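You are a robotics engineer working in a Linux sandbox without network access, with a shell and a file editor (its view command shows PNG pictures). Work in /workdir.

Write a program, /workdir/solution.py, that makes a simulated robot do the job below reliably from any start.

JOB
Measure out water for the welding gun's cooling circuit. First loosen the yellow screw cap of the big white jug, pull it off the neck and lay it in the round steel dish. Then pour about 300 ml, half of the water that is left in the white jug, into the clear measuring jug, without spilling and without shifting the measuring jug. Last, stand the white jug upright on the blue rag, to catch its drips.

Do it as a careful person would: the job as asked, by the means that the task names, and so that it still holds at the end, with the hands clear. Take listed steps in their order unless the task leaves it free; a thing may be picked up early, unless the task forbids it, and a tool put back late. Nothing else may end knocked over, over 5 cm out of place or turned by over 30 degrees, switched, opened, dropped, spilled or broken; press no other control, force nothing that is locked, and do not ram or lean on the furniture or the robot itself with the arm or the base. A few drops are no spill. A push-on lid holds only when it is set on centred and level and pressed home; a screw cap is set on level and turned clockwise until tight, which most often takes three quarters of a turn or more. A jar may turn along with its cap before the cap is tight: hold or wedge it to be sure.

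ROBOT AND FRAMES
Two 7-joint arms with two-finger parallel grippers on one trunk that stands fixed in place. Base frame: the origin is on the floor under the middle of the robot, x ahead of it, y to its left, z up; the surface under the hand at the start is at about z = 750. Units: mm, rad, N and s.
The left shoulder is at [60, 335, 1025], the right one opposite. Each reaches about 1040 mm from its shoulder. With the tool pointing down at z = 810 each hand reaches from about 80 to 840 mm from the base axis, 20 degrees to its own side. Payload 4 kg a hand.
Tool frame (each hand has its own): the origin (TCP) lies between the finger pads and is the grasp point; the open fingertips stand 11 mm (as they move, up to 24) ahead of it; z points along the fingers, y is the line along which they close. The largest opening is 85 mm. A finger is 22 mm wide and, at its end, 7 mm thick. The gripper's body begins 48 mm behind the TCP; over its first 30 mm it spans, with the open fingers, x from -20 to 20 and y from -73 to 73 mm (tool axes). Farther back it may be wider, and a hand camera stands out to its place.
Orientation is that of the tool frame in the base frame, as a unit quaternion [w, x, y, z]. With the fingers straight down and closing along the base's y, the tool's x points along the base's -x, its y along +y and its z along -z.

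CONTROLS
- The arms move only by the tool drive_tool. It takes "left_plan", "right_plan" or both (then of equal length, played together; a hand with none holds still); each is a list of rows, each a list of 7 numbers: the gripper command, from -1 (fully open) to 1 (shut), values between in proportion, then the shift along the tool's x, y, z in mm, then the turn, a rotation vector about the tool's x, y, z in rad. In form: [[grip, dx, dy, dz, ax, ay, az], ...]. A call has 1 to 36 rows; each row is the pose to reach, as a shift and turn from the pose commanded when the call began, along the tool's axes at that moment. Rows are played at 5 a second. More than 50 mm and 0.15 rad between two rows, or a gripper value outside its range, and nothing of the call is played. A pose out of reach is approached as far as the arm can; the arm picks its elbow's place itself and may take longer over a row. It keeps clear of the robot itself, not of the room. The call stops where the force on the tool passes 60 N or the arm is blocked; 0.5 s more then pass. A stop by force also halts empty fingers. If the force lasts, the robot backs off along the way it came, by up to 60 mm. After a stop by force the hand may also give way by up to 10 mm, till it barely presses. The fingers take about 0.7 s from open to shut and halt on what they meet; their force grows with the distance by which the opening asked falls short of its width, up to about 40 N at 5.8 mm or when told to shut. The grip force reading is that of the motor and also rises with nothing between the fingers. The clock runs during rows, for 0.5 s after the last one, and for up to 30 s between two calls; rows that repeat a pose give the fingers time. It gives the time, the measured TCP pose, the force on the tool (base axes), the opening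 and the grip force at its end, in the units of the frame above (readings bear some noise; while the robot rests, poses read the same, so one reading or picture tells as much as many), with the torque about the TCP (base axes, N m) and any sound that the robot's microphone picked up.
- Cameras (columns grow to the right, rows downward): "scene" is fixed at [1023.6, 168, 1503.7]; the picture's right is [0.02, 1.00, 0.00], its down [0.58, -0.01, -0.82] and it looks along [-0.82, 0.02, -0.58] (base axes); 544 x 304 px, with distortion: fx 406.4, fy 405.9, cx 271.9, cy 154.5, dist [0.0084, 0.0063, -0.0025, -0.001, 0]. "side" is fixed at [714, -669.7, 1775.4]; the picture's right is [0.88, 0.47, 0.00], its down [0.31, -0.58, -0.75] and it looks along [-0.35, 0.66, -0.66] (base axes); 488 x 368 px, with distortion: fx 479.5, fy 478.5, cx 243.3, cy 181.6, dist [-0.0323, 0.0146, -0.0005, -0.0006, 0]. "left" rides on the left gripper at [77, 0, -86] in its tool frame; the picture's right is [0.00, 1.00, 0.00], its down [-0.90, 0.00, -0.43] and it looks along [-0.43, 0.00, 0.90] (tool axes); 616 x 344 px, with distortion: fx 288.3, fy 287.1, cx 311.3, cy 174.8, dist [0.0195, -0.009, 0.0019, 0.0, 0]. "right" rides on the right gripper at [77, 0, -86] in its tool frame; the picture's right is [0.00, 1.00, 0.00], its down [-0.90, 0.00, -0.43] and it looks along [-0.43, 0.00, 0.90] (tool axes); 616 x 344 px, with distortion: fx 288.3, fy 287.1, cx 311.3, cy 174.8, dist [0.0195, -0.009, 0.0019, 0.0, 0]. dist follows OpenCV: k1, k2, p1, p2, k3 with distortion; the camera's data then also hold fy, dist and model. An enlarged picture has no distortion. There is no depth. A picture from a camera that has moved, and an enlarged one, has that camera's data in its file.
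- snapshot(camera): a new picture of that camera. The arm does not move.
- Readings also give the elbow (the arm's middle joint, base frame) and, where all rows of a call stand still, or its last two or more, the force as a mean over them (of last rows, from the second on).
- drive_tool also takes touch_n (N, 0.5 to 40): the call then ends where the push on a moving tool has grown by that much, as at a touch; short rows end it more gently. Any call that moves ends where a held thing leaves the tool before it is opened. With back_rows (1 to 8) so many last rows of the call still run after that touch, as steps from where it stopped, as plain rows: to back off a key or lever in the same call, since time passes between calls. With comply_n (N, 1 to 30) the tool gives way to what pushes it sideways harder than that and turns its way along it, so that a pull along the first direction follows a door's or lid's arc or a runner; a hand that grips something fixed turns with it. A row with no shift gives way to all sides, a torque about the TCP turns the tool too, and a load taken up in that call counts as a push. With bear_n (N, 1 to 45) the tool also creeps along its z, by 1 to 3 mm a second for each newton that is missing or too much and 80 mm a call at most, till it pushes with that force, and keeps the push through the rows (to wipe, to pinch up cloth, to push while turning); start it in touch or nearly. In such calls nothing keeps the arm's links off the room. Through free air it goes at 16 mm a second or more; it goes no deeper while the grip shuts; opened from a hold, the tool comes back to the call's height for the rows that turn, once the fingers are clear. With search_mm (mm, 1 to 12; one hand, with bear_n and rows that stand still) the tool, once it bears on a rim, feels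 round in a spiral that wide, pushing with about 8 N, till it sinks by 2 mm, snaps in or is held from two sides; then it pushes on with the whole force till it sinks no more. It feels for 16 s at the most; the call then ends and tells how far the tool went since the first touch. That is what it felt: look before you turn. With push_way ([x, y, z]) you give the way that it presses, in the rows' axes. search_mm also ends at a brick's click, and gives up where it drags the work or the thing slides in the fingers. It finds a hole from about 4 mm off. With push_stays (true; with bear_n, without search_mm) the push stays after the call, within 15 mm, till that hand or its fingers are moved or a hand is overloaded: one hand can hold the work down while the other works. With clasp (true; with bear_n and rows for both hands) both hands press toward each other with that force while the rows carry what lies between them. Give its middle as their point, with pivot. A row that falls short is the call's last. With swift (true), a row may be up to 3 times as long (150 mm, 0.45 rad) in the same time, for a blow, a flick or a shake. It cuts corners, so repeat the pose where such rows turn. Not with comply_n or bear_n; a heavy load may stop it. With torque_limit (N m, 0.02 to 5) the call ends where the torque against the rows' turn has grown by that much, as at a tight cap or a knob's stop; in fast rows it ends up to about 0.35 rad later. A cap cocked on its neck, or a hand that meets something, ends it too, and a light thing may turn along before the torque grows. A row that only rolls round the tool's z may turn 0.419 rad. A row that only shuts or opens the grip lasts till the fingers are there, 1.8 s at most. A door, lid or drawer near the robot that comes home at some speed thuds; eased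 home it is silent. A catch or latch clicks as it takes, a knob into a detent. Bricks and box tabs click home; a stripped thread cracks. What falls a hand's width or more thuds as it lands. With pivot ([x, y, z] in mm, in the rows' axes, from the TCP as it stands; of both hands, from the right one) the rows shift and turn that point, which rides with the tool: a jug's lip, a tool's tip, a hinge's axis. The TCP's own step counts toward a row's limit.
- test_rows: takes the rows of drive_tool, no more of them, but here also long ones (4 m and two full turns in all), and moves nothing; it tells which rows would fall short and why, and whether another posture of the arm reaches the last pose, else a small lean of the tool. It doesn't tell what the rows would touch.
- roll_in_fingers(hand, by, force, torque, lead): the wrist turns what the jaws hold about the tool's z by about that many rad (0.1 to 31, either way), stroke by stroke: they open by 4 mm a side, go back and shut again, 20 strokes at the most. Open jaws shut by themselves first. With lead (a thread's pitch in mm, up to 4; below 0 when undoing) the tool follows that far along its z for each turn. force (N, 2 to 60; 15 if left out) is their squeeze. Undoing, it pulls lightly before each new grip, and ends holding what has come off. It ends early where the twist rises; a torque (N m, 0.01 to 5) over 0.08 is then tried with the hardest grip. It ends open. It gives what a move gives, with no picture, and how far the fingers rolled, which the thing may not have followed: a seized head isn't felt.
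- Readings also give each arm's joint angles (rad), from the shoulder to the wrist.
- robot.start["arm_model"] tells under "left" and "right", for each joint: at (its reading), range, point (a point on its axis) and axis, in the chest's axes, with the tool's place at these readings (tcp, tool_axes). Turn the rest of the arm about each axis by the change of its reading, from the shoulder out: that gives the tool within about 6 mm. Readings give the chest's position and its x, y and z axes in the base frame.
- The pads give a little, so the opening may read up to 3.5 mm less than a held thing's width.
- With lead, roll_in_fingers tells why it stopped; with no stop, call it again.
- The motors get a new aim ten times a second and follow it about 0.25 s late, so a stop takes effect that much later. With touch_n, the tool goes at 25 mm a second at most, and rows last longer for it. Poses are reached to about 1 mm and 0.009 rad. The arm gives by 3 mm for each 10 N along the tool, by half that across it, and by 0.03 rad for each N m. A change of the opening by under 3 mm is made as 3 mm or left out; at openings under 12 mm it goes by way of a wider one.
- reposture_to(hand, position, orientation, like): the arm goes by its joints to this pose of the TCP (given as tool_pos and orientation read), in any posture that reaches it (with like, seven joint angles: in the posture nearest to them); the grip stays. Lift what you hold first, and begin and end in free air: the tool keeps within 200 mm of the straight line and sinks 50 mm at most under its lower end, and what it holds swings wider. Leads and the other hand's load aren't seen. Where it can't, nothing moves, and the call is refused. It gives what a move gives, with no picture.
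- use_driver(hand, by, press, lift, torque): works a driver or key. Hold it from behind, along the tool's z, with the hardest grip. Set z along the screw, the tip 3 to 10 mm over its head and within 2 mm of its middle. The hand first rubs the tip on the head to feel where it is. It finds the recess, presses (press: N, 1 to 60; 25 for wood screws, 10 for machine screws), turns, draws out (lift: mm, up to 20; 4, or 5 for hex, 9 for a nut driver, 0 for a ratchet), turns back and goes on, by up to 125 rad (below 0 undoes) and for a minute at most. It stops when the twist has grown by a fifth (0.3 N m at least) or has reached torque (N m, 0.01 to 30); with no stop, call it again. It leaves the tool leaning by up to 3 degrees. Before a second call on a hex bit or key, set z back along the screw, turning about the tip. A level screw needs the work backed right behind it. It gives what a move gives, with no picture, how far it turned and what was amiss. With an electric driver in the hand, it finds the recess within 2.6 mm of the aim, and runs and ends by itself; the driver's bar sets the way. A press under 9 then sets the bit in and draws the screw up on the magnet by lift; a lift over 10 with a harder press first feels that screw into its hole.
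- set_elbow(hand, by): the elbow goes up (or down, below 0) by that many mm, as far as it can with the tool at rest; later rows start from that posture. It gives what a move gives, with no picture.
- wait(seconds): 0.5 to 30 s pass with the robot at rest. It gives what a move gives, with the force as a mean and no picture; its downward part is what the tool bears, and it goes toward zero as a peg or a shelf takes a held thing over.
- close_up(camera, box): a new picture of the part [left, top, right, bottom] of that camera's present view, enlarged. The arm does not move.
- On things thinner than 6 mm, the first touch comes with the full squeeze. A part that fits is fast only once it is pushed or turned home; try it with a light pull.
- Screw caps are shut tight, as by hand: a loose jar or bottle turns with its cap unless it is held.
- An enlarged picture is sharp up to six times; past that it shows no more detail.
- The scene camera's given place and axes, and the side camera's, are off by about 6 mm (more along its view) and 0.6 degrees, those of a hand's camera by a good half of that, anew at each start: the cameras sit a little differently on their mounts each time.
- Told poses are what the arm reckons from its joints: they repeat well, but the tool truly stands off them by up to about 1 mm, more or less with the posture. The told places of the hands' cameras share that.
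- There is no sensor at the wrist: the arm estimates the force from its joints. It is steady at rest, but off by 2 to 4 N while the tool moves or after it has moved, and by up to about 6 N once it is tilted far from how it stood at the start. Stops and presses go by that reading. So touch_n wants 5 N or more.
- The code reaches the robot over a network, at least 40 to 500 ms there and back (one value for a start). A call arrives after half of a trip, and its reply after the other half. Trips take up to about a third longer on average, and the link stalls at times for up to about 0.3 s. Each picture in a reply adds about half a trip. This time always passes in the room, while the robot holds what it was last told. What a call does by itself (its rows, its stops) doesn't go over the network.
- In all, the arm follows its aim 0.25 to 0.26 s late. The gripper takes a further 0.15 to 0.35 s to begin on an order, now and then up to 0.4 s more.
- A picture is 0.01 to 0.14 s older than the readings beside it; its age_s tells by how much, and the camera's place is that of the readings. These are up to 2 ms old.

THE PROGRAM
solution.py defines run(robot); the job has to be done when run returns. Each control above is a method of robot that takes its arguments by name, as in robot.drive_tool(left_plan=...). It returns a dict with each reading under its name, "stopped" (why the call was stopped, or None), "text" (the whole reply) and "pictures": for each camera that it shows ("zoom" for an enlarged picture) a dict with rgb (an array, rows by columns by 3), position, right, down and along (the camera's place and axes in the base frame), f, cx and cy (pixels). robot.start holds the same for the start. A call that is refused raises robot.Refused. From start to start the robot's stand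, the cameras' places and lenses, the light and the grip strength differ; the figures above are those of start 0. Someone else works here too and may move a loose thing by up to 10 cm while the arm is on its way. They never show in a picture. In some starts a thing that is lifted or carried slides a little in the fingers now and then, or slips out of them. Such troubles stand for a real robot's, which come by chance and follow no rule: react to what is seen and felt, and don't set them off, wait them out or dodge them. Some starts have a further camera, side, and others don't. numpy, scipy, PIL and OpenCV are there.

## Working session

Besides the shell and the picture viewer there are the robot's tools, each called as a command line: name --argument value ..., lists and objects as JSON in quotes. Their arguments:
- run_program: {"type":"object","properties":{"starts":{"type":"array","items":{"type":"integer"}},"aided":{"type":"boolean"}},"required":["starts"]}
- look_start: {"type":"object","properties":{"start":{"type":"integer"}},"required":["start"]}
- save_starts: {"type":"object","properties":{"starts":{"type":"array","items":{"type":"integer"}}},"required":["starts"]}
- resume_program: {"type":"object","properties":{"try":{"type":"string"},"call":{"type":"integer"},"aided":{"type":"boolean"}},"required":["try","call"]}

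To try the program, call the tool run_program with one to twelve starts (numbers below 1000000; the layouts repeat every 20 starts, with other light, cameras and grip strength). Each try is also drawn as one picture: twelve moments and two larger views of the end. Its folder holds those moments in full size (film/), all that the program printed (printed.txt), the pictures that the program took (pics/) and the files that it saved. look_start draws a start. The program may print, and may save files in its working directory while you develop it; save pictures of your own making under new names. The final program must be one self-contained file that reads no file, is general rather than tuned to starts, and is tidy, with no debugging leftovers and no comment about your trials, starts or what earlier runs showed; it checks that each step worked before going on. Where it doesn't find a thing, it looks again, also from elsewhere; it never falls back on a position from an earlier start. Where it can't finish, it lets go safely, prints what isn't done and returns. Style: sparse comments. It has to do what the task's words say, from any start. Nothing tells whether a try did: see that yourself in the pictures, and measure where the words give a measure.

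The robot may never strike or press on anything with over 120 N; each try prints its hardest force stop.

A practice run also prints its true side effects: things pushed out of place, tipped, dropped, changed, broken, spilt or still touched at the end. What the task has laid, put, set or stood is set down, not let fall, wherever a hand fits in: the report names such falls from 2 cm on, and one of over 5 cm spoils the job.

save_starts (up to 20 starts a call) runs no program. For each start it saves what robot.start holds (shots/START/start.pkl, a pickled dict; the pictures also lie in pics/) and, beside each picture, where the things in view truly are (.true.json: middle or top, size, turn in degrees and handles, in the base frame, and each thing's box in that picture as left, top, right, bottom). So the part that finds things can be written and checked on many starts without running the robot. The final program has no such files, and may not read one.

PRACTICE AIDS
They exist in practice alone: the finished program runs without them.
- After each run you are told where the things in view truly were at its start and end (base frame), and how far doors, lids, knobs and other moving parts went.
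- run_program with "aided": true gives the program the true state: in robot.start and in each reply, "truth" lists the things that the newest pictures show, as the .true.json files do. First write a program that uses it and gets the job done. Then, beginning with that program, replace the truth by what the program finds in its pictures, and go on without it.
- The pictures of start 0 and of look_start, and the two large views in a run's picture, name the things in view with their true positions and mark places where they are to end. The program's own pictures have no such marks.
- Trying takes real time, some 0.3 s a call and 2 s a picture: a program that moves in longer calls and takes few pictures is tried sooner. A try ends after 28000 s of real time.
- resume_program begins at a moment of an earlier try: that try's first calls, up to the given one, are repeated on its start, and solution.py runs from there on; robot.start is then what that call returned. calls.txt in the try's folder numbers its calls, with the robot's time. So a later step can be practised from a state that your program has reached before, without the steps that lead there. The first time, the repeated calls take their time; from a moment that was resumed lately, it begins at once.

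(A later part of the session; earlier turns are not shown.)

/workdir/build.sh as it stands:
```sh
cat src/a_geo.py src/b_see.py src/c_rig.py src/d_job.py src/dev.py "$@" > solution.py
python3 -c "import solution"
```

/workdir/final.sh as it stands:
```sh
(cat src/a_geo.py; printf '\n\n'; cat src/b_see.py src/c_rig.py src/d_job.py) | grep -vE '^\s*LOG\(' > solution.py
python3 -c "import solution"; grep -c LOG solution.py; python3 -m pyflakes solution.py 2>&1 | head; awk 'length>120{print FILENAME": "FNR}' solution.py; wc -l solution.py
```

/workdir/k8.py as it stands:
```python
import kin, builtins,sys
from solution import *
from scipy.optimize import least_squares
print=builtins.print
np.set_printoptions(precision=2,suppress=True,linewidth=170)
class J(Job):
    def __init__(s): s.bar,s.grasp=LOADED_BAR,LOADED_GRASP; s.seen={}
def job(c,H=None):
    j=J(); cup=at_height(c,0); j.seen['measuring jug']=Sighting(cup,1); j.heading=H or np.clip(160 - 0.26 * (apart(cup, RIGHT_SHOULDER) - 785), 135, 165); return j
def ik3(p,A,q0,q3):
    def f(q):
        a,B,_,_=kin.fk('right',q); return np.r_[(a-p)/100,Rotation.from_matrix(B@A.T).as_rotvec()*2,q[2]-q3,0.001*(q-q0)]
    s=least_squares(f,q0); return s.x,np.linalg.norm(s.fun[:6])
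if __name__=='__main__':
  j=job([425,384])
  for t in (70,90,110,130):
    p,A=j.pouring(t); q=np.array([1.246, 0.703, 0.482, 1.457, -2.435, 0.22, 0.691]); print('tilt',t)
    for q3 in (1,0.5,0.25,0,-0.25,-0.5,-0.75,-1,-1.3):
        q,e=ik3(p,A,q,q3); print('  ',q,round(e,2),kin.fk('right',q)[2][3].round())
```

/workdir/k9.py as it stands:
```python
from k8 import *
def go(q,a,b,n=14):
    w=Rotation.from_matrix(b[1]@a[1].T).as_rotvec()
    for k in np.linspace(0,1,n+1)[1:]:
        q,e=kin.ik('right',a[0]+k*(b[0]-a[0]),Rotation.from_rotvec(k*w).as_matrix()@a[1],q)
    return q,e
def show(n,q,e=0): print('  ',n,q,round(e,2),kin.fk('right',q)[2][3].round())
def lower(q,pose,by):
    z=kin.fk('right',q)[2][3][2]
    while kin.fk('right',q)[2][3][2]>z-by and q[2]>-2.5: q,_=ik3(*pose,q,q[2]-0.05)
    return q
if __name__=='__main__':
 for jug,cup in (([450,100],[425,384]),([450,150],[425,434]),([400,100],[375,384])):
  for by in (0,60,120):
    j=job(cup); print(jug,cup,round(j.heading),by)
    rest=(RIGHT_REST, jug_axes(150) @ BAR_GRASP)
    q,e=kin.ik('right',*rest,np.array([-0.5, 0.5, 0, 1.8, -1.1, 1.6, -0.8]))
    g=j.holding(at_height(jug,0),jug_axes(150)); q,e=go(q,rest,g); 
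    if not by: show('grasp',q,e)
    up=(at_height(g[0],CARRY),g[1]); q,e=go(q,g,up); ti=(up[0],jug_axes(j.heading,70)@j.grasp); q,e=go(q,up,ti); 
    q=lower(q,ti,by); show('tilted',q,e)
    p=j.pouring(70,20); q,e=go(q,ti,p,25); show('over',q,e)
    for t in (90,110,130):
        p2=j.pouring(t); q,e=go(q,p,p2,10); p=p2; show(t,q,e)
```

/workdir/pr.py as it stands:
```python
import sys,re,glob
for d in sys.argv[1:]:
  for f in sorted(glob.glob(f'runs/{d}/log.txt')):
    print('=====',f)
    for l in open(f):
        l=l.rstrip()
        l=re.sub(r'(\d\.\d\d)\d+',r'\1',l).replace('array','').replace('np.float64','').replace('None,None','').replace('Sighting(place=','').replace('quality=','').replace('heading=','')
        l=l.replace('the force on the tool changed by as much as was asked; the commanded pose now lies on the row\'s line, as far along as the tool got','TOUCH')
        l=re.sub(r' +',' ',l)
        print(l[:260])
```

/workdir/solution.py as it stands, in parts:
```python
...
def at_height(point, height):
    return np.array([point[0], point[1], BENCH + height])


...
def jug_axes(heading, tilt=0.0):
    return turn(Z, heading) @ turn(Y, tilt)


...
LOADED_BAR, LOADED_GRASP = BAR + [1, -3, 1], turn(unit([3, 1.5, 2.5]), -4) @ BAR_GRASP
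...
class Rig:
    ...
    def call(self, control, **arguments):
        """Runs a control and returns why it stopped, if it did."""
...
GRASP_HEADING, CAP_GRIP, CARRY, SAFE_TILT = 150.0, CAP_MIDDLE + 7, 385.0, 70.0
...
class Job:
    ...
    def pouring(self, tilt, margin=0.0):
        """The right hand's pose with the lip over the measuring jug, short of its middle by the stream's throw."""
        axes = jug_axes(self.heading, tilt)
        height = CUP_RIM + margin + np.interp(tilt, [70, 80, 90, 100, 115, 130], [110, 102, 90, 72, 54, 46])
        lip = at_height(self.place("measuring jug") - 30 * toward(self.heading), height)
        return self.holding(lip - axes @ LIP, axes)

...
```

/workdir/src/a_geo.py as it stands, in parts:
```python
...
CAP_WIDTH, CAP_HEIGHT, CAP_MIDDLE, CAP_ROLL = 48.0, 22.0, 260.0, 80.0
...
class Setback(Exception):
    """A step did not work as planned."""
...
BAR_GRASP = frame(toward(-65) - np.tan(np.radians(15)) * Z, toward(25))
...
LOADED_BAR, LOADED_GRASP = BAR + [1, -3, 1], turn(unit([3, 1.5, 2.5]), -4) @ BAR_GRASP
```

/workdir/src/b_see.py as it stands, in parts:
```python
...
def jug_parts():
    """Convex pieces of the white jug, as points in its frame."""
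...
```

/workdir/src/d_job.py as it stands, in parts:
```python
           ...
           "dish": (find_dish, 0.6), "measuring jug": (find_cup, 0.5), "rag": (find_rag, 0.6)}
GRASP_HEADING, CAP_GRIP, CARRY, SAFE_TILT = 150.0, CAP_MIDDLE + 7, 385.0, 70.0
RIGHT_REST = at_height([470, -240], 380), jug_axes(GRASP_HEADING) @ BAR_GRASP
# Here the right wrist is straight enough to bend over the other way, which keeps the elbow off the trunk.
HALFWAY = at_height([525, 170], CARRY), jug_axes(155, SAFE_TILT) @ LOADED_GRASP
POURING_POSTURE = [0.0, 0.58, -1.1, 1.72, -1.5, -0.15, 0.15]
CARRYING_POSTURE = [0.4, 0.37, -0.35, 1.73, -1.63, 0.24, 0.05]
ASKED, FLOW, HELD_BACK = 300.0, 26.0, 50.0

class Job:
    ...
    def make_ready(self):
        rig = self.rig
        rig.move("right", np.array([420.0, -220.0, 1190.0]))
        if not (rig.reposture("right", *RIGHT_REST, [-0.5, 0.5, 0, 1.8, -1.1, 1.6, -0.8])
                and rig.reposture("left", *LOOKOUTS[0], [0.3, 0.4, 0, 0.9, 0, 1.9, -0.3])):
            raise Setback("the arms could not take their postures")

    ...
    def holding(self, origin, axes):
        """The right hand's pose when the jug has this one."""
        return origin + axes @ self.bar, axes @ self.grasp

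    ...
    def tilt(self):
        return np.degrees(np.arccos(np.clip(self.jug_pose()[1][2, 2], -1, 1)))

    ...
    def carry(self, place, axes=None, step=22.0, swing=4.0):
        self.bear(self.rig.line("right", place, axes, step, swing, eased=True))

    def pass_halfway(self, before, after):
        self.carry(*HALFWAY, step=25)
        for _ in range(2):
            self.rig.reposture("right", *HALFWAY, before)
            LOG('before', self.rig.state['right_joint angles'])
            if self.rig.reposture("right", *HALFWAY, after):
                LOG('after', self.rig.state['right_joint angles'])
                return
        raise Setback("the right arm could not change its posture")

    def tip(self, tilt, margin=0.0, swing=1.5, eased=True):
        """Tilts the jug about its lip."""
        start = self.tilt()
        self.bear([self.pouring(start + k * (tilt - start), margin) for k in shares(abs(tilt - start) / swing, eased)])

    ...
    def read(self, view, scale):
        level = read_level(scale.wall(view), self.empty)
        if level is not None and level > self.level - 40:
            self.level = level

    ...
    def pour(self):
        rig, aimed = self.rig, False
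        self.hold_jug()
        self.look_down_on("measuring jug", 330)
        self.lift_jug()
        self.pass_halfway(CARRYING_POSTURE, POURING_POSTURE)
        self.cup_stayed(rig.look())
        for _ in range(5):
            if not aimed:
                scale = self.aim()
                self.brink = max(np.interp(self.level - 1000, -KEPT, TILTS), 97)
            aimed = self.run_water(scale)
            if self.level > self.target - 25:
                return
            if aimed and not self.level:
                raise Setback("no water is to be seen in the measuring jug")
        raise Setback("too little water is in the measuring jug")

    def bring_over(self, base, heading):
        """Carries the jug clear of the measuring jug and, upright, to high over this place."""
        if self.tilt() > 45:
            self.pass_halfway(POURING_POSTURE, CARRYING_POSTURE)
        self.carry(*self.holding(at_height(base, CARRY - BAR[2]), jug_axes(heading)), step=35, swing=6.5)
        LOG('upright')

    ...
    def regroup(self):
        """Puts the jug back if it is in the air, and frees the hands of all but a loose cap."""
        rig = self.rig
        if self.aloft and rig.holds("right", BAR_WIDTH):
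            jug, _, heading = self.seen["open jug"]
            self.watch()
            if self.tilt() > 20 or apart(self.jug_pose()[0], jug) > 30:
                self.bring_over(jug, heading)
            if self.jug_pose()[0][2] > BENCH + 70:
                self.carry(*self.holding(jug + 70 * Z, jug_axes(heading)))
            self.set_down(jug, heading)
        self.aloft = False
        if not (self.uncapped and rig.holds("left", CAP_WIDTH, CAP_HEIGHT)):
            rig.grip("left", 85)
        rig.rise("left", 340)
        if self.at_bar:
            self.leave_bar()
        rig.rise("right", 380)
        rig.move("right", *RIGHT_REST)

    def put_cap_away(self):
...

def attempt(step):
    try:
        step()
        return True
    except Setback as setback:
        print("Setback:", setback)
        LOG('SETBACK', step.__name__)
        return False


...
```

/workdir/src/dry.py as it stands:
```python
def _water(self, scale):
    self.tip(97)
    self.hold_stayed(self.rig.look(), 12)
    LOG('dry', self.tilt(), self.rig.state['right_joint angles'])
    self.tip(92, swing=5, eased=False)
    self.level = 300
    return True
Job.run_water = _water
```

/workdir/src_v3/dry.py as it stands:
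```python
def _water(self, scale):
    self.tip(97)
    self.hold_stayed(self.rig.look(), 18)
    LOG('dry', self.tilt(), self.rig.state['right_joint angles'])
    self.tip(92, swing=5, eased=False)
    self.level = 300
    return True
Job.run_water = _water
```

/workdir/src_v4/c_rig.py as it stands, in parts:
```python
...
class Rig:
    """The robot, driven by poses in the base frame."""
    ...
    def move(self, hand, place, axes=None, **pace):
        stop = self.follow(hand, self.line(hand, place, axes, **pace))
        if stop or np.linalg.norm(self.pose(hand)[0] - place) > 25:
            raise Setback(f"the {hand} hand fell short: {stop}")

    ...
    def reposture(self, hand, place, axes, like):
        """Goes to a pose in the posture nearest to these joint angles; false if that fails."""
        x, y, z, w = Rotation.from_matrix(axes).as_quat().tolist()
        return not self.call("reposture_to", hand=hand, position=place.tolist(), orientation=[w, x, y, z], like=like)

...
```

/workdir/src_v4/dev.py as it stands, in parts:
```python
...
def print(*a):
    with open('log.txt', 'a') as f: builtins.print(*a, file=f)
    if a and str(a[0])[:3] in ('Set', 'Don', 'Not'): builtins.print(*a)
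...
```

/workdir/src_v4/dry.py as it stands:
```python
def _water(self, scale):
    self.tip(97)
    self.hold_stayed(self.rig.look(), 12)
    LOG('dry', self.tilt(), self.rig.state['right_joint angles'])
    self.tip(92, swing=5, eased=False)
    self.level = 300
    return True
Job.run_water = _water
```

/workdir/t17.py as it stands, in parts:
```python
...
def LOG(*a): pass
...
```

resume_program --try "031_start2028" --call 57 --aided true

```text
start 2028: the program ran to its end; ended at 180 s after 12 calls; force stops 0; side effects: water jug tipped; water jug is still touched; picture: runs/033_start2028/film.png
truly, at the start (base frame, mm): deionised water jug middle [400.0, 100.0, 884.0], turned -90.0 degrees; measuring jug middle [395.0, 380.0, 822.0], turned 0.0 degrees; shop rag middle [363.0, -142.0, 753.0], its own corners [[266.0, -48.0, 753.0], [267.0, -233.0, 753.0], [453.0, -233.0, 755.0], [453.0, -48.0, 753.0]], 100% lying open; lid middle [400.0, 100.0, 1010.0], turned -90.0 degrees; marker pen middle [518.0, -140.0, 759.0], turned -95.0 degrees; worn electrode cap middle [580.0, -35.0, 761.0], turned -90.0 degrees; worn electrode cap middle [580.0, -125.0, 761.0], turned -90.0 degrees; reinforcing bracket middle [560.0, 42.0, 775.0], turned -83.0 degrees; worn electrode cap middle [600.0, -80.0, 761.0], turned -90.0 degrees; reinforcing bracket middle [556.0, 114.0, 775.0], turned -88.0 degrees; blue bracket tray middle [560.0, 150.0, 759.0], turned -90.0 degrees; yellow toggle lever middle [876.0, 16.0, 993.0], turned to -0.1 degrees (shut 0.0, open 60.0)
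truly, at the end (base frame, mm): deionised water jug middle [542.0, 169.0, 1050.0], turned -18.0 degrees; measuring jug middle [395.0, 380.0, 822.0], turned 0.0 degrees; shop rag middle [363.0, -142.0, 753.0], its own corners [[266.0, -48.0, 753.0], [267.0, -233.0, 753.0], [453.0, -233.0, 755.0], [453.0, -48.0, 753.0]], 100% lying open; lid middle [370.0, 578.0, 775.0], turned -92.0 degrees; parts dish middle [370.0, 580.0, 771.0], turned -90.0 degrees; blue air valve middle [415.0, 805.0, 832.0], turned to 0.0 degrees (shut 0.0, open 90.0); wire brush middle [525.0, 470.0, 770.0], turned -86.0 degrees; reinforcing bracket middle [560.0, 186.0, 775.0], turned -96.0 degrees; reinforcing bracket middle [556.0, 114.0, 775.0], turned -88.0 degrees; reinforcing bracket middle [556.0, 258.0, 775.0], turned -86.0 degrees; blue bracket tray middle [560.0, 150.0, 759.0], turned -90.0 degrees; reinforcing bracket middle [560.0, 42.0, 775.0], turned -83.0 degrees; yellow toggle lever middle [876.0, 16.0, 993.0], turned to -0.1 degrees (shut 0.0, open 60.0); worn electrode cap middle [580.0, -35.0, 761.0], turned -90.0 degrees
truly, parts that move: yellow toggle lever turns from 0 (shut) to 60 (open) degrees: -0.1 at the start, -0.1 to -0.1 on the way, -0.1 at the end; blue air valve turns from 0 (shut) to 90 (open) degrees: 0 at the start, 0 to 0 on the way, 0 at the end; green cooling water valve turns from 0 (shut) to 90 (open) degrees: 0 at the start, 0 to 0 on the way, 0 at the end
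step None [ 0.06  0.49 -0.87  1.72  0.78 -0.01 -2.23] 2.1
step None [ 0.06  0.49 -0.87  1.72  0.78 -0.01 -2.23] 2.2
step None [ 0.06  0.49 -0.87  1.72  0.78 -0.01 -2.23] 2.1
step None [ 0.06  0.49 -0.87  1.72  0.78 -0.01 -2.23] 2.1
step None [ 0.06  0.49 -0.87  1.72  0.78 -0.01 -2.23] 2.1
step None [ 0.06  0.49 -0.87  1.72  0.78 -0.01 -2.23] 2.1
step None [ 0.06  0.49 -0.87  1.72  0.78 -0.01 -2.23] 2.1
step None [ 0.06  0.49 -0.87  1.72  0.78 -0.01 -2.23] 2.2
pour refused: it found no way there; nothing moved [ 0.06  0.49 -0.87  1.72  0.78 -0.01 -2.23] 1.1
carry refused: it found no way there; nothing moved [ 0.06  0.49 -0.87  1.72  0.78 -0.01 -2.23] 1.2
```

```bash
cd /workdir; cp final_v1.py solution.py; cat > k16.py <<'E'
from k9 import *
def q6s(pose, q3s=(-0.6,-0.8,-1.0,-1.2)):
    out=[]
    for q3 in q3s:
        q,e=ik3(*pose,np.array([0.2,0.7,q3,1.5,-1.3,-0.4,0.1]),q3); out.append('%5.2f/%5.2f'%(q[4],q[5]))
    return ' '.join(out)
for cup in ([430,380],[430,430],[380,380],[330,300],[380,480]):
    j=job(cup); print(cup, round(j.heading))
    for t in (70,80,86,92): print('   ',t,j.pouring(t,20)[0].round(),q6s(j.pouring(t,20)))
for x,y,H,t in ((525,170,155,70),(520,250,155,80),(520,280,150,80),(500,280,150,85),(520,280,145,85),(520,300,150,85),(480,300,150,80)):
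    print(x,y,H,t,q6s((at_height([x,y],CARRY),jug_axes(H,t)@LOADED_GRASP)))
for x,y,H,t in ((510,100,155,45),(510,100,155,55),(510,140,155,55),(520,60,160,55),(520,100,165,60)):
    print(x,y,H,t,q6s((at_height([x,y],CARRY),jug_axes(H,t)@LOADED_GRASP),(0,-.2,-.4,-.6,-.8)))
E
python3 k16.py
```

```text
[430, 380] 155
    70 [ 566.  319. 1076.] -1.50/-0.09 -1.45/-0.21 -1.38/-0.33 -1.31/-0.47
    80 [ 556.  324. 1088.] -1.23/-0.21 -1.25/-0.32 -1.22/-0.44 -1.17/-0.57
    86 [ 549.  327. 1092.] -1.13/-0.29 -1.15/-0.40 -1.13/-0.51 -1.09/-0.64
    92 [ 541.  331. 1093.] -1.05/-0.38 -1.07/-0.48 -1.05/-0.59 -1.01/-0.72
[430, 430] 143
    70 [ 551.  343. 1076.] -1.32/-0.41 -1.26/-0.52 -1.19/-0.64 -1.11/-0.76
    80 [ 542.  350. 1088.] -1.33/-0.53 -1.25/-0.64 -1.17/-0.76 -1.07/-0.88
    86 [ 536.  354. 1092.] -1.30/-0.61 -1.22/-0.72 -1.13/-0.83 -1.04/-0.95
    92 [ 528.  360. 1093.] -1.27/-0.69 -1.18/-0.79 -1.09/-0.90 -0.99/-1.02
[380, 380] 160
    70 [ 521.  333. 1076.] -4.59/ 0.03 -1.46/-0.14 -1.41/-0.27 -1.34/-0.41
    80 [ 511.  337. 1088.] -1.05/-0.15 -1.18/-0.26 -1.20/-0.38 -1.18/-0.52
    86 [ 504.  339. 1092.] -0.98/-0.24 -1.07/-0.34 -1.10/-0.45 -1.08/-0.59
    92 [ 495.  342. 1093.] -0.92/-0.33 -0.99/-0.42 -1.01/-0.54 -1.00/-0.66
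[330, 300] 165
    70 [ 475.  264. 1076.] -2.14/ 0.16 -2.85/ 0.08 -0.87/-0.14 -1.16/-0.28
    80 [ 464.  267. 1088.] -2.96/ 0.17 -0.40/-0.18 -0.81/-0.26 -1.00/-0.39
    86 [ 456.  269. 1092.] -0.15/-0.22 -0.52/-0.26 -0.78/-0.35 -0.92/-0.47
    92 [ 447.  272. 1093.] -0.34/-0.31 -0.57/-0.36 -0.74/-0.45 -0.85/-0.57
[380, 480] 136
    70 [ 490.  380. 1076.] -1.37/-0.68 -1.27/-0.79 -1.17/-0.90 -1.06/-1.02
    80 [ 482.  387. 1088.] -1.39/-0.80 -1.28/-0.91 -1.16/-1.02 -1.04/-1.13
    86 [ 476.  393. 1092.] -1.38/-0.87 -1.26/-0.98 -1.14/-1.08 -1.01/-1.19
    92 [ 470.  399. 1093.] -1.36/-0.94 -1.24/-1.04 -1.11/-1.15 -0.97/-1.25
525 170 155 70 -1.62/ 0.15 -1.61/ 0.05 -1.50/-0.07 -1.48/-0.21
520 250 155 80 -1.13/-0.13 -1.26/-0.23 -1.28/-0.35 -1.26/-0.49
520 280 150 80 -1.35/-0.30 -1.33/-0.41 -1.29/-0.53 -1.23/-0.66
500 280 150 85 -1.25/-0.39 -1.24/-0.49 -1.21/-0.61 -1.16/-0.75
520 280 145 85 -1.33/-0.49 -1.28/-0.59 -1.23/-0.71 -1.16/-0.85
520 300 150 85 -1.34/-0.38 -1.30/-0.49 -1.25/-0.61 -1.18/-0.74
480 300 150 80 -1.34/-0.38 -1.31/-0.49 -1.26/-0.61 -1.20/-0.74
510 100 155 45 -1.51/ 0.76 -1.47/ 0.70 -1.42/ 0.63 -1.35/ 0.55 -1.26/ 0.46
510 100 155 55 -1.54/ 0.65 -1.51/ 0.59 -1.47/ 0.53 -1.41/ 0.45 -1.33/ 0.37
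510 140 155 55 -1.56/ 0.57 -1.52/ 0.51 -1.47/ 0.44 -1.40/ 0.36 -1.28/ 0.27
520 60 160 55 -1.43/ 0.85 -1.39/ 0.79 -1.33/ 0.72 -1.26/ 0.65 -1.17/ 0.56
520 100 165 60 -1.41/ 0.83 -1.36/ 0.76 -1.29/ 0.69 -1.20/ 0.61 -1.07/ 0.52
```

```bash
cd /workdir; cat > k17.py <<'E'
from k9 import *
Wc=at_height([510,120],CARRY),jug_axes(155,55)@LOADED_GRASP
Wp=at_height([510,270],CARRY),jug_axes(150,80)@LOADED_GRASP
for jug in ([450,100],[450,150],[400,100],[350,50],[520,200]):
    j=job([430,380]); rest=RIGHT_REST
    q,e=kin.ik('right',*rest,np.array([-0.5, 0.5, 0, 1.8, -1.1, 1.6, -0.8]))
    g=j.holding(at_height(jug,0),jug_axes(150)); q,e=go(q,rest,g); up=(at_height(g[0],CARRY),g[1]); q,e=go(q,g,up); q,e=go(q,up,Wc); show('arrive',q,e)
qc,e=ik3(*Wc,np.array([0.4,0.37,-0.35,1.73,-1.5,0.5,0.05]),-0.35); show('carry',qc,e)
qp,e=ik3(*Wp,np.array([0.1,0.6,-1.1,1.7,-1.3,-0.5,0.1]),-1.1); show('pour',qp,e)
pts=np.vstack(jug_parts())
for k in np.linspace(0,1,7):
    p,R,_,_=kin.fk('right',qc+k*(qp-qc)); A=R@LOADED_GRASP.T; o=p-A@LOADED_BAR; P=o+pts@A.T
    print(round(k,2),p.round(),'tilt %.0f'%np.degrees(np.arccos(A[2,2])),'low %.0f maxx %.0f'%(P[:,2].min(),P[:,0].max()))
for cup in ([430,380],[430,430],[380,380],[330,300],[380,480],[500,330]):
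    j=job(cup); p=j.pouring(80,20); q,e=go(qp,Wp,p,20); print(cup); show('over',q,e)
    for t in (90,125,92):
        p2=j.pouring(t); q,e=go(q,p,p2,10); p=p2; show(t,q,e)
    q,e=go(q,p,Wp); show('back',q,e)
g=j.holding(at_height([413,-142],385-160),jug_axes(170)); q,e=go(qc,Wc,g,25); show('rag',q,e); p2=(at_height(g[0],160),g[1]); q,e=go(q,g,p2); show('down',q,e)
E
python3 k17.py
```

```text
   arrive [ 0.29  0.32 -0.28  1.8  -1.5   0.52 -0.27] 0.0 [ 185. -299. 1425.]
   arrive [ 0.3   0.31 -0.27  1.8  -1.5   0.53 -0.27] 0.0 [ 185. -298. 1425.]
   arrive [ 0.27  0.32 -0.3   1.8  -1.5   0.52 -0.28] 0.0 [ 187. -301. 1425.]
   arrive [ 0.25  0.32 -0.33  1.8  -1.49  0.51 -0.28] 0.0 [ 188. -304. 1425.]
   arrive [ 0.33  0.31 -0.22  1.8  -1.51  0.54 -0.27] 0.0 [ 182. -294. 1426.]
   carry [ 0.23  0.32 -0.35  1.8  -1.49  0.5  -0.28] 0.0 [ 189. -305. 1424.]
   pour [ 0.32  0.72 -1.1   1.55 -1.24 -0.59  0.  ] 0.0 [ 321. -253. 1346.]
0.0 [ 510.  120. 1135.] tilt 55 low 919 maxx 653
0.17 [ 512.  153. 1117.] tilt 60 low 904 maxx 661
0.33 [ 512.  184. 1107.] tilt 66 low 900 maxx 666
0.5 [ 511.  212. 1105.] tilt 70 low 906 maxx 669
0.67 [ 509.  237. 1110.] tilt 74 low 918 maxx 670
0.83 [ 509.  257. 1121.] tilt 78 low 936 maxx 671
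1.0 [ 510.  270. 1135.] tilt 80 low 956 maxx 672
[430, 380]
   over [ 0.39  0.9  -1.04  1.36 -1.22 -0.46  0.15] 0.0 [ 365. -214. 1290.]
   90 [ 0.45  0.91 -1.01  1.42 -0.99 -0.58  0.06] 0.0 [ 360. -195. 1288.]
   125 [ 0.75  0.91 -0.8   1.51 -0.72 -1.    0.17] 0.0 [ 306. -111. 1286.]
   92 [ 0.46  0.91 -1.    1.43 -0.97 -0.61  0.06] 0.0 [ 358. -191. 1288.]
   back [ 0.31  0.72 -1.12  1.55 -1.24 -0.6   0.01] 0.0 [ 324. -254. 1344.]
[430, 430]
   over [ 0.59  0.91 -0.98  1.28 -1.18 -0.75 -0.02] 0.0 [ 339. -155. 1286.]
   90 [ 0.67  0.93 -0.91  1.29 -1.09 -0.84  0.  ] 0.0 [ 325. -128. 1282.]
   125 [ 1.    1.   -0.68  1.2  -0.97 -1.13  0.3 ] 0.0 [ 256.  -38. 1256.]
   92 [ 0.69  0.93 -0.9   1.29 -1.08 -0.86  0.02] 0.0 [ 322. -123. 1281.]
   back [ 0.32  0.71 -1.09  1.55 -1.24 -0.58 -0.  ] 0.0 [ 319. -253. 1347.]
[380, 380]
   over [ 0.39  0.88 -1.06  1.42 -1.2  -0.42  0.16] 0.0 [ 361. -216. 1296.]
   90 [ 0.44  0.9  -1.05  1.49 -0.95 -0.56  0.05] 0.0 [ 359. -199. 1290.]
   125 [ 0.74  0.89 -0.86  1.61 -0.67 -1.    0.15] 0.0 [ 306. -117. 1292.]
   92 [ 0.45  0.9  -1.05  1.5  -0.92 -0.59  0.05] 0.0 [ 357. -195. 1290.]
   back [ 0.31  0.73 -1.13  1.55 -1.23 -0.61  0.02] 0.0 [ 327. -255. 1342.]
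[330, 300]
   over [ 0.17  0.81 -1.2   1.7  -1.   -0.39 -0.04] 0.0 [ 357. -288. 1320.]
   90 [ 0.23  0.84 -1.21  1.78 -0.8  -0.58 -0.08] 0.0 [ 364. -270. 1310.]
   125 [ 0.58  0.81 -1.    1.95 -0.57 -1.12  0.04] 0.0 [ 317. -172. 1318.]
   92 [ 0.24  0.84 -1.21  1.79 -0.78 -0.61 -0.08] 0.0 [ 363. -266. 1310.]
   back [ 0.3   0.75 -1.17  1.55 -1.22 -0.64  0.03] 0.0 [ 333. -256. 1336.]
[380, 480]
   over [ 0.81  0.94 -0.94  1.18 -1.2  -0.98 -0.09] 0.0 [ 298.  -92. 1278.]
   90 [ 0.9   0.97 -0.87  1.15 -1.16 -1.06 -0.01] 0.0 [ 279.  -64. 1266.]
   125 [ 1.22  1.13 -0.65  0.86 -1.09 -1.28  0.46] 0.0 [ 195.   23. 1209.]
   92 [ 0.92  0.98 -0.86  1.14 -1.16 -1.08  0.02] 0.0 [ 275.  -59. 1264.]
   back [ 0.32  0.71 -1.1   1.55 -1.24 -0.59  0.  ] 0.0 [ 320. -253. 1347.]
[500, 330]
   over [ 0.24  0.95 -1.06  1.28 -1.51 -0.31  0.57] 0.0 [ 391. -257. 1275.]
   90 [ 0.27  0.96 -1.06  1.37 -1.06 -0.42  0.27] 0.0 [ 391. -247. 1271.]
   125 [ 0.49  0.96 -0.96  1.57 -0.57 -0.9   0.22] 0.0 [ 366. -178. 1271.]
   92 [ 0.28  0.96 -1.07  1.38 -1.01 -0.45  0.25] 0.0 [ 391. -245. 1270.]
   back [ 0.29  0.77 -1.2   1.55 -1.22 -0.66  0.04] 0.0 [ 339. -257. 1332.]
   rag [-0.34  0.61 -0.16  1.54 -1.08  1.75 -0.92] 0.0 [ 285. -415. 1370.]
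   down [-0.32  1.01 -0.13  1.65 -1.01  1.51 -0.48] 0.0 [ 397. -446. 1249.]
```

```bash
cd /workdir; python3 - <<'E'
p='src/d_job.py'; s=open(p).read()
def rep(a,b):
    global s
    assert s.count(a)==1,(a,s.count(a)); s=s.replace(a,b)
rep('''150.0, CAP_MIDDLE + 7, 385.0, 70.0
RIGHT_REST = at_height([470, -240], 380), jug_axes(GRASP_HEADING) @ BAR_GRASP
# Here the right wrist is straight enough to bend over the other way, which keeps the elbow off the trunk.
HALFWAY = at_height([525, 170], CARRY), jug_axes(155, SAFE_TILT) @ LOADED_GRASP
POURING_POSTURE = [0.0, 0.58, -1.1, 1.72, -1.5, -0.15, 0.15]
CARRYING_POSTURE = [0.4, 0.37, -0.35, 1.73, -1.63, 0.24, 0.05]
''','''150.0, CAP_MIDDLE + 7, 385.0, 80.0
# Right hand poses with their joint angles. For pouring the wrist bends the other way, to keep the elbow off the trunk.
RESTING = at_height([470, -240], 380), jug_axes(GRASP_HEADING) @ BAR_GRASP, [-0.5, 0.5, 0, 1.8, -1.1, 1.6, -0.8]
CARRYING = at_height([510, 120], CARRY), jug_axes(155, 55) @ LOADED_GRASP, [0.25, 0.32, -0.35, 1.8, -1.5, 0.5, -0.3]
POURING = at_height([510, 270], CARRY), jug_axes(150, 80) @ LOADED_GRASP, [0.3, 0.72, -1.1, 1.55, -1.25, -0.6, 0]
''')
rep('''rig.reposture("right", *RIGHT_REST, [-0.5, 0.5, 0, 1.8, -1.1, 1.6, -0.8])''','''rig.reposture("right", *RESTING)''')
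a=s.index("    def pass_halfway"); b=s.index("    def tip(")
s=s[:a]+'''    def bend_wrist(self, before, after):
        self.carry(*before[:2], step=25)
        LOG('before', self.rig.state['right_joint angles'])
        if not self.rig.reposture("right", *after):
            self.carry(*after[:2])
            self.rig.reposture("right", *after)
        LOG('after', self.rig.state['right_joint angles'])

'''+s[b:]
rep("self.pass_halfway(CARRYING_POSTURE, POURING_POSTURE)","self.bend_wrist(CARRYING, POURING)")
rep('''        if self.tilt() > 45:
            self.pass_halfway(POURING_POSTURE, CARRYING_POSTURE)''','''        if self.tilt() > SAFE_TILT - 13:
            self.bend_wrist(POURING, CARRYING)''')
rep('''        rig.move("right", *RIGHT_REST)
''','''        if not rig.reposture("right", *RESTING):
            rig.move("right", *RESTING[:2])
''')
a=s.index("def attempt(")
s=s[:a]+'''def attempt(step, times=1):
    for _ in range(times):
        try:
            step()
            return True
        except Setback as setback:
            print("Setback:", setback)
            LOG('SETBACK', step.__name__)
    return False


def persist(job, step):
    """Tries a step, regrouping after each setback; false if it cannot be done."""
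    for _ in range(5):
        if attempt(step):
            return True
        if not attempt(job.regroup, times=3):
            break
    attempt(job.put_cap_away)
    return False


def run(robot):
    job = Job(robot)
    steps = [(job.undo_cap, "undoing the cap"), (job.lay_cap, "laying the cap in the dish"),
             (job.pour, "pouring the water"), (job.stand_jug, "standing the white jug on the rag")]
    if attempt(job.make_ready, times=3):
        while steps and persist(job, steps[0][0]):
            steps.pop(0)
    if steps:
        print("Not done:", ", ".join(text for _, text in steps))
    else:
        print(f"Done, with about {job.level:.0f} ml in the measuring jug.")
'''
open(p,'w').write(s)
E
cat > src/x4.py <<'E'
_st = dict(n=0)
_aim = Job.aim
def _a(self):
    r = _aim(self)
    _st['n'] += 1
    if _st['n'] <= 2: raise Setback('test')
    return r
Job.aim = _a
_rp = Rig.reposture
def _r(self, hand, place, axes, like):
    if _st['n'] == 2 and like is CARRYING[2] and 'a' not in _st: _st['a'] = 1; LOG('FAKE REFUSAL'); return False
    if _st['n'] == 2 and like is POURING[2] and 'b' not in _st: _st['b'] = 1; LOG('FAKE REFUSAL'); return False
    return _rp(self, hand, place, axes, like)
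Rig.reposture = _r
E
sh build.sh src/dry.py src/x4.py
```

```text
(no output)
```

run_program --starts '[2028,20,21]' --aided true

```text
start 2028: the program ran to its end; ended at 373 s after 167 calls; force stops 0; side effects: none; picture: runs/034_start2028/film.png
truly, at the start (base frame, mm): deionised water jug middle [400.0, 100.0, 884.0], turned -90.0 degrees; measuring jug middle [395.0, 380.0, 822.0], turned 0.0 degrees; shop rag middle [363.0, -142.0, 753.0], its own corners [[266.0, -48.0, 753.0], [267.0, -233.0, 753.0], [453.0, -233.0, 755.0], [453.0, -48.0, 753.0]], 100% lying open; lid middle [400.0, 100.0, 1010.0], turned -90.0 degrees; marker pen middle [518.0, -140.0, 759.0], turned -95.0 degrees; worn electrode cap middle [580.0, -35.0, 761.0], turned -90.0 degrees; worn electrode cap middle [580.0, -125.0, 761.0], turned -90.0 degrees; reinforcing bracket middle [560.0, 42.0, 775.0], turned -83.0 degrees; worn electrode cap middle [600.0, -80.0, 761.0], turned -90.0 degrees; reinforcing bracket middle [556.0, 114.0, 775.0], turned -88.0 degrees; blue bracket tray middle [560.0, 150.0, 759.0], turned -90.0 degrees; yellow toggle lever middle [876.0, 16.0, 993.0], turned to -0.1 degrees (shut 0.0, open 60.0)
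truly, at the end (base frame, mm): deionised water jug middle [367.0, -151.0, 888.0], turned 4.0 degrees; measuring jug middle [395.0, 380.0, 822.0], turned 0.0 degrees; shop rag middle [359.0, -142.0, 753.0], its own corners [[265.0, -46.0, 753.0], [261.0, -231.0, 753.0], [447.0, -236.0, 755.0], [451.0, -51.0, 753.0]], 100% lying open; marker pen middle [518.0, -140.0, 759.0], turned -95.0 degrees; worn electrode cap middle [580.0, -125.0, 761.0], turned -90.0 degrees; worn electrode cap middle [600.0, -80.0, 761.0], turned -90.0 degrees; clamp switch middle [391.0, -530.0, 839.0], turned to 0.0 degrees (shut 0.0, open 60.0); worn electrode cap middle [580.0, -35.0, 761.0], turned -90.0 degrees; blue reset button middle [305.0, -530.0, 834.0], slid to -0.0 (shut 0.0, open 4.0); reinforcing bracket middle [560.0, 42.0, 775.0], turned -83.0 degrees; weld switch middle [391.0, -605.0, 839.0], turned to 0.0 degrees (shut 0.0, open 60.0); zero count button middle [305.0, -605.0, 834.0], slid to -0.0 (shut 0.0, open 4.0); reinforcing bracket middle [556.0, 114.0, 775.0], turned -88.0 degrees; program dial middle [391.0, -680.0, 839.0], turned to 0.0 degrees (shut 0.0, open 90.0)
truly, parts that move: yellow toggle lever turns from 0 (shut) to 60 (open) degrees: -0.1 at the start, -0.1 to -0.1 on the way, -0.1 at the end; clamp switch turns from 0 (shut) to 60 (open) degrees: 0 at the start, 0 to 0 on the way, 0 at the end; blue reset button slides from 0 (shut) to 4 (open) mm: -0 at the start, -0 to -0 on the way, -0 at the end; blue air valve turns from 0 (shut) to 90 (open) degrees: 0 at the start, 0 to 0 on the way, 0 at the end; weld switch turns from 0 (shut) to 60 (open) degrees: 0 at the start, 0 to 0 on the way, 0 at the end; zero count button slides from 0 (shut)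 to 4 (open) mm: -0 at the start, -0 to -0 on the way, -0 at the end; program dial turns from 0 (shut) to 90 (open) degrees: 0 at the start, 0 to 0 on the way, 0 at the end
Setback: test
Setback: test
Done, with about 300 ml in the measuring jug.

start 20: the program ran to its end; ended at 383 s after 166 calls; force stops 0; side effects: none; picture: runs/034_start20/film.png
truly, at the start (base frame, mm): deionised water jug middle [450.0, 150.0, 884.0], turned -90.0 degrees; measuring jug middle [445.0, 430.0, 822.0], turned 0.0 degrees; shop rag middle [413.0, -92.0, 753.0], its own corners [[316.0, 2.0, 753.0], [317.0, -183.0, 753.0], [503.0, -183.0, 755.0], [503.0, 2.0, 753.0]], 100% lying open; lid middle [450.0, 150.0, 1010.0], turned -90.0 degrees
truly, at the end (base frame, mm): deionised water jug middle [405.0, -71.0, 888.0], turned -2.0 degrees; measuring jug middle [445.0, 430.0, 822.0], turned 0.0 degrees; shop rag middle [413.0, -92.0, 753.0], its own corners [[316.0, 2.0, 753.0], [317.0, -183.0, 753.0], [503.0, -184.0, 755.0], [503.0, 1.0, 753.0]], 100% lying open; marker pen middle [568.0, -90.0, 759.0], turned -95.0 degrees; worn electrode cap middle [630.0, -75.0, 761.0], turned -90.0 degrees; worn electrode cap middle [650.0, -30.0, 761.0], turned -90.0 degrees; clamp switch middle [441.0, -480.0, 839.0], turned to 0.0 degrees (shut 0.0, open 60.0); worn electrode cap middle [630.0, 15.0, 761.0], turned -90.0 degrees; blue reset button middle [355.0, -480.0, 834.0], slid to -0.0 (shut 0.0, open 4.0); reinforcing bracket middle [610.0, 92.0, 775.0], turned -83.0 degrees; weld switch middle [441.0, -555.0, 839.0], turned to 0.0 degrees (shut 0.0, open 60.0); zero count button middle [355.0, -555.0, 834.0], slid to -0.0 (shut 0.0, open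 4.0); reinforcing bracket middle [606.0, 164.0, 775.0], turned -88.0 degrees; program dial middle [441.0, -630.0, 839.0], turned to 0.0 degrees (shut 0.0, open 90.0)
truly, parts that move: clamp switch turns from 0 (shut) to 60 (open) degrees: 0 at the start, 0 to 0 on the way, 0 at the end; blue reset button slides from 0 (shut) to 4 (open) mm: -0 at the start, -0 to -0 on the way, -0 at the end; weld switch turns from 0 (shut) to 60 (open) degrees: 0 at the start, 0 to 0 on the way, 0 at the end; zero count button slides from 0 (shut) to 4 (open) mm: -0 at the start, -0 to -0 on the way, -0 at the end; yellow toggle lever turns from 0 (shut) to 60 (open) degrees: -0.1 at the start, -0.1 to -0.1 on the way, -0.1 at the end; blue air valve turns from 0 (shut) to 90 (open) degrees: 0 at the start, 0 to 0 on the way, 0 at the end; program dial turns from 0 (shut) to 90 (open) degrees: 0 at the start, 0 to 0 on the way, 0 at the end
Setback: test
Setback: test
Done, with about 300 ml in the measuring jug.

start 21: the program ran to its end; ended at 517 s after 213 calls; force stops 0; side effects: none; picture: runs/034_start21/film.png
truly, at the start (base frame, mm): deionised water jug middle [450.0, 100.0, 884.0], turned -90.0 degrees; measuring jug middle [445.0, 380.0, 822.0], turned 0.0 degrees; shop rag middle [413.0, -142.0, 753.0], its own corners [[316.0, -48.0, 753.0], [317.0, -233.0, 753.0], [503.0, -233.0, 755.0], [503.0, -48.0, 753.0]], 100% lying open; lid middle [450.0, 100.0, 1010.0], turned -90.0 degrees; marker pen middle [568.0, -140.0, 759.0], turned -95.0 degrees
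truly, at the end (base frame, mm): deionised water jug middle [415.0, -156.0, 888.0], turned 5.0 degrees; measuring jug middle [445.0, 380.0, 822.0], turned 0.0 degrees; shop rag middle [409.0, -144.0, 753.0], its own corners [[317.0, -45.0, 753.0], [310.0, -230.0, 753.0], [496.0, -239.0, 755.0], [503.0, -53.0, 753.0]], 100% lying open; marker pen middle [568.0, -140.0, 759.0], turned -95.0 degrees; worn electrode cap middle [630.0, -125.0, 761.0], turned -90.0 degrees; worn electrode cap middle [650.0, -80.0, 761.0], turned -90.0 degrees; worn electrode cap middle [630.0, -35.0, 761.0], turned -90.0 degrees; clamp switch middle [441.0, -530.0, 839.0], turned to 0.0 degrees (shut 0.0, open 60.0); blue reset button middle [355.0, -530.0, 834.0], slid to -0.0 (shut 0.0, open 4.0); reinforcing bracket middle [610.0, 42.0, 775.0], turned -83.0 degrees; weld switch middle [441.0, -605.0, 839.0], turned to 0.0 degrees (shut 0.0, open 60.0); zero count button middle [355.0, -605.0, 834.0], slid to -0.0 (shut 0.0, open 4.0); reinforcing bracket middle [606.0, 114.0, 775.0], turned -88.0 degrees; program dial middle [441.0, -680.0, 839.0], turned to 0.0 degrees (shut 0.0, open 90.0)
truly, parts that move: clamp switch turns from 0 (shut) to 60 (open) degrees: 0 at the start, 0 to 0 on the way, 0 at the end; blue reset button slides from 0 (shut) to 4 (open) mm: -0 at the start, -0 to -0 on the way, -0 at the end; green cooling water valve turns from 0 (shut) to 90 (open) degrees: 0 at the start, 0 to 0 on the way, 0 at the end; blue air valve turns from 0 (shut) to 90 (open) degrees: 0 at the start, 0 to 0 on the way, 0 at the end; weld switch turns from 0 (shut) to 60 (open) degrees: 0 at the start, 0 to 0 on the way, 0 at the end; zero count button slides from 0 (shut) to 4 (open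) mm: -0 at the start, -0 to -0 on the way, -0 at the end; program dial turns from 0 (shut) to 90 (open) degrees: 0 at the start, 0 to 0 on the way, 0 at the end
Setback: test
Setback: test
Setback: the white jug has slid too far in the fingers
Done, with about 300 ml in the measuring jug.
```

```bash
cd /workdir; for r in 034_start2028 034_start20 034_start21; do python3 pr.py $r | sed 's/| w.*//' | cut -c1-130 | grep -E '===|before|after \[|FAKE|refus|SETB|over cup|gauge|dry|down' | awk '!/gauge/ || (n++%2==0)'; done
```

```text
===== runs/034_start2028/log.txt
108.9 cap down [371.4 578. 785.5] 
134.5 before [0.23, 0.32, -0.35, 1.79, -1.48, 0.50, -0.28] 
 stop reposture_to 135.7 refused: it found no way there; nothing moved
 stop reposture_to 139.6 refused: it found no way there; nothing moved
139.6 after [1.15, 0.46, 0.31, 1.59, -2.20, 0.10, 0.42] 
143.7 over cup [0.92, 0.63, 0.00, 1.43, -1.99, 0.16, 0.39] 
150.3 gauge [ 1.7 -0.7 -1. ] 0.79 bar [-70.5 -3. 161.9] 
153.4 SETBACK pour 
156.2 before [1.10, 0.45, 0.23, 1.58, -2.27, 0.06, 0.51] 
161.3 after [0.25, 0.31, -0.33, 1.79, -1.49, 0.50, -0.27] 
171.7 down [399. 98.8 757.7] 
219.3 before [0.22, 0.32, -0.36, 1.79, -1.48, 0.50, -0.28] 
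 stop reposture_to 220.5 refused: it found no way there; nothing moved
 stop reposture_to 224.6 refused: it found no way there; nothing moved
224.6 after [1.14, 0.46, 0.3, 1.59, -2.21, 0.08, 0.41] 
228.1 over cup [0.90, 0.63, -0.01, 1.43, -1.98, 0.16, 0.40] 
235.6 gauge [-3.7 14. -0.3] 0.80 bar [-69.7 -3.2 163. ] 
239.4 SETBACK pour 
242.4 before [1.12, 0.46, 0.27, 1.59, -2.37, 0.09, 0.60] 
242.4 FAKE REFUSAL 
249.3 after [0.23, 0.31, -0.34, 1.80, -1.49, 0.49, -0.27] 
260.6 down [392.7 79.2 757. ] 
308.9 before [0.24, 0.32, -0.33, 1.78, -1.44, 0.50, -0.33] 
308.9 FAKE REFUSAL 
 stop reposture_to 312.9 refused: it found no way there; nothing moved
312.9 after [1.15, 0.46, 0.31, 1.59, -2.27, 0.09, 0.48] 
316.5 over cup [0.95, 0.63, 0.07, 1.44, -2.04, 0.19, 0.42] 
323.5 gauge [-2.3 12. -1.7] 0.83 bar [-70.3 -3.2 164.2] 
330.2 dry 96.88 [1.61, 0.81, 0.90, 1.61, -2.78, 0.42, 0.86] 
333.1 before [1.11, 0.46, 0.25, 1.58, -2.33, 0.07, 0.56] 
337.9 after [0.25, 0.31, -0.31, 1.79, -1.49, 0.51, -0.26] 
359.6 gauge [-1.3 -3. 0. ] 0.99 bar [-69.5 -3.2 166.6] 
365.0 down [ 362. -140.4 761.2] 
===== runs/034_start20/log.txt
112.0 cap down [422.6 625.9 785.1] 
137.7 before [0.25, 0.32, -0.32, 1.80, -1.49, 0.51, -0.27] 
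 stop reposture_to 139.0 refused: it found no way there; nothing moved
 stop reposture_to 143.1 refused: it found no way there; nothing moved
143.1 after [1.16, 0.46, 0.33, 1.59, -2.19, 0.10, 0.40] 
147.0 over cup [1.27, 0.72, 0.42, 1.30, -2.29, -0.07, 0.29] 
154.5 gauge [-3. 10.7 5. ] 0.73 bar [-69.3 -2.8 157.4] 
157.8 SETBACK pour 
160.9 before [1.21, 0.47, 0.41, 1.59, -1.95, 0.12, 0.14] 
165.0 after [0.25, 0.31, -0.32, 1.80, -1.48, 0.50, -0.28] 
175.8 down [450.4 149.5 753. ] 
226.3 before [0.22, 0.32, -0.35, 1.79, -1.49, 0.49, -0.26] 
 stop reposture_to 227.6 refused: it found no way there; nothing moved
 stop reposture_to 231.9 refused: it found no way there; nothing moved
231.9 after [1.14, 0.46, 0.29, 1.58, -2.16, 0.08, 0.38] 
236.5 over cup [1.28, 0.72, 0.43, 1.29, -2.29, -0.07, 0.29] 
243.0 gauge [1. 7. 0.3] 0.78 bar [-72. -2.9 161.7] 
246.0 SETBACK pour 
249.4 before [1.18, 0.46, 0.36, 1.59, -2.05, 0.11, 0.24] 
249.4 FAKE REFUSAL 
255.3 after [0.23, 0.32, -0.34, 1.79, -1.47, 0.50, -0.29] 
265.8 down [458.5 159.4 759.6] 
316.8 before [0.21, 0.32, -0.37, 1.79, -1.45, 0.49, -0.30] 
316.8 FAKE REFUSAL 
 stop reposture_to 321.0 refused: it found no way there; nothing moved
321.0 after [1.15, 0.46, 0.31, 1.59, -2.20, 0.09, 0.41] 
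326.4 over cup [1.29, 0.73, 0.45, 1.30, -2.33, -0.06, 0.31] 
333.8 gauge [-1. 7. 4.] 0.82 bar [-70.1 -2.8 158. ] 
340.7 dry 96.95 [1.66, 0.95, 0.99, 1.33, -2.32, -0.02, 0.16] 
344.0 before [1.30, 0.49, 0.55, 1.59, -1.87, 0.19, 0.01] 
348.3 after [0.23, 0.32, -0.33, 1.79, -1.48, 0.51, -0.28] 
369.8 gauge [-7. 5.7 0. ] 0.99 bar [-66.1 -3.1 161.5] 
375.0 down [409.5 -83.9 754.7] 
===== runs/034_start21/log.txt
118.6 cap down [419.8 579.1 785.8] 
146.9 before [0.24, 0.32, -0.32, 1.79, -1.46, 0.52, -0.30] 
 stop reposture_to 148.6 refused: it found no way there; nothing moved
 stop reposture_to 153.3 refused: it found no way there; nothing moved
153.3 after [1.14, 0.46, 0.29, 1.58, -2.23, 0.08, 0.45] 
157.5 over cup [0.98, 0.66, 0.13, 1.39, -2.11, 0.12, 0.40] 
165.7 gauge [ 1. -4. -3.7] 0.87 bar [-69. -2.9 163.9] 
168.7 SETBACK pour 
173.1 before [1.12, 0.46, 0.25, 1.58, -2.16, 0.07, 0.39] 
176.3 after [0.25, 0.31, -0.32, 1.79, -1.49, 0.49, -0.27] 
187.6 down [448.2 98.9 753.8] 
240.1 before [0.21, 0.32, -0.37, 1.79, -1.45, 0.49, -0.3] 
 stop reposture_to 241.8 refused: it found no way there; nothing moved
 stop reposture_to 247.2 refused: it found no way there; nothing moved
247.2 after [1.11, 0.46, 0.26, 1.58, -2.19, 0.07, 0.41] 
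252.4 over cup [0.97, 0.66, 0.10, 1.38, -2.14, 0.09, 0.44] 
260.0 gauge [-6.7 20.7 0.3] 0.67 bar [-69.2 -3.4 162.5] 
265.0 SETBACK pour 
268.8 before [1.13, 0.46, 0.28, 1.59, -2.25, 0.08, 0.47] 
268.8 FAKE REFUSAL 
273.7 after [0.23, 0.32, -0.34, 1.79, -1.48, 0.49, -0.28] 
284.6 down [439.5 77.8 756. ] 
338.7 before [0.23, 0.32, -0.33, 1.79, -1.46, 0.51, -0.30] 
338.7 FAKE REFUSAL 
 stop reposture_to 344.3 refused: it found no way there; nothing moved
344.3 after [1.15, 0.46, 0.30, 1.58, -2.20, 0.08, 0.42] 
348.9 over cup [0.94, 0.66, 0.05, 1.38, -2.27, 0.09, 0.60] 
357.3 gauge [ -9. 27. -16.] 0.64 bar [-68.5 -6.6 178.5] 
357.3 SETBACK pour 
361.6 before [1.1, 0.45, 0.22, 1.58, -2.33, 0.05, 0.56] 
 stop reposture_to 363.2 refused: it found no way there; nothing moved
371.2 after [0.23, 0.32, -0.34, 1.80, -1.49, 0.50, -0.27] 
382.7 down [434.3 77.3 753.2] 
440.1 before [0.23, 0.32, -0.34, 1.79, -1.47, 0.50, -0.29] 
 stop reposture_to 441.8 refused: it found no way there; nothing moved
 stop reposture_to 447.5 refused: it found no way there; nothing moved
447.5 after [1.12, 0.46, 0.27, 1.58, -2.22, 0.08, 0.45] 
452.0 over cup [0.96, 0.66, 0.09, 1.38, -2.10, 0.11, 0.40] 
459.8 gauge [-0.7 4.3 -0.7] 0.76 bar [-69.6 -3. 162.3] 
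466.3 dry 97.24 [1.52, 0.82, 0.88, 1.51, -2.58, 0.31, 0.67] 
470.7 before [1.10, 0.45, 0.22, 1.58, -2.48, 0.06, 0.72] 
 stop reposture_to 472.4 refused: it found no way there; nothing moved
 stop reposture_to 478.0 refused: it found no way there; nothing moved
478.0 after [-0.33, 0.71, -1.38, 1.77, -2.19, -0.17, 0.74] 
501.5 gauge [-0.7 -0.3 0. ] 0.99 bar [-69. -3. 162.7] 
506.7 down [ 409.5 -136.2 769.2] 
```

```bash
cd /workdir; sed -n '44,48p' runs/034_start2028/calls.txt | tr '\n' ';'; sh final.sh >/dev/null 2>&1; cp solution.py base.py; cat > src/x3.py <<'E'
np.set_printoptions(precision=2, suppress=True)
def run(robot):
    rig = Rig(robot); rig.grips['right'] = 1.0
    def go(tag, pose, like, hand='right', quiet=False):
        x, y, z, w = Rotation.from_matrix(pose[1]).as_quat().tolist()
        t = rig.state['clock']
        r = rig.call("reposture_to", hand=hand, position=pose[0].tolist(), orientation=[w, x, y, z], **({'like': [float(a) for a in like]} if like is not None else {}))
        if r or not quiet: print(tag, r and r[:30], np.array(rig.state[hand + '_joint angles']), '%.1f' % (rig.state['clock'] - t))
        return r
    def trial(tag, pose, like):
        if not go(tag, pose, like): go('  back', CARRYING, CARRYING[2], quiet=True)
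    print(np.array(rig.state['right_joint angles']), rig.state['left_tool_pos'], rig.state['left_elbow'])
    qc, qp = np.array(CARRYING[2]), np.array(POURING[2])
    trial('none', POURING, None)
    for k in (0.3, 0.5, 0.65, 0.8, 1.0):
        pose = CARRYING[0] + k * (POURING[0] - CARRYING[0]), jug_axes(155 - 5 * k, 55 + 25 * k) @ LOADED_GRASP
        trial('k%.2f' % k, pose, qc + k * (qp - qc))
    trial('q3 -0.8', POURING, [0.5, 0.6, -0.8, 1.55, -1.33, -0.41, 0.05])
    trial('q3 -0.5', POURING, [0.7, 0.52, -0.5, 1.55, -1.35, -0.25, 0.0])
    trial('q3 -1.3', POURING, [0.2, 0.85, -1.3, 1.55, -1.2, -0.7, 0.0])
    trial('higher', (POURING[0] + 40 * Z, POURING[1]), qp)
    trial('lower', (POURING[0] - 30 * Z, POURING[1]), qp)
    trial('nearer', (POURING[0] - [50, 0, 0], POURING[1]), qp)
    rig.move('left', rig.pose('left')[0] + [0, 120, 100])
    trial('left away', POURING, qp)
E
cat base.py src/x3.py > solution.py
```

```text
44 129.4 s drive_tool;45 134.5 s drive_tool;46 135.7 s wait;47 138.4 s drive_tool;48 139.6 s wait;
```

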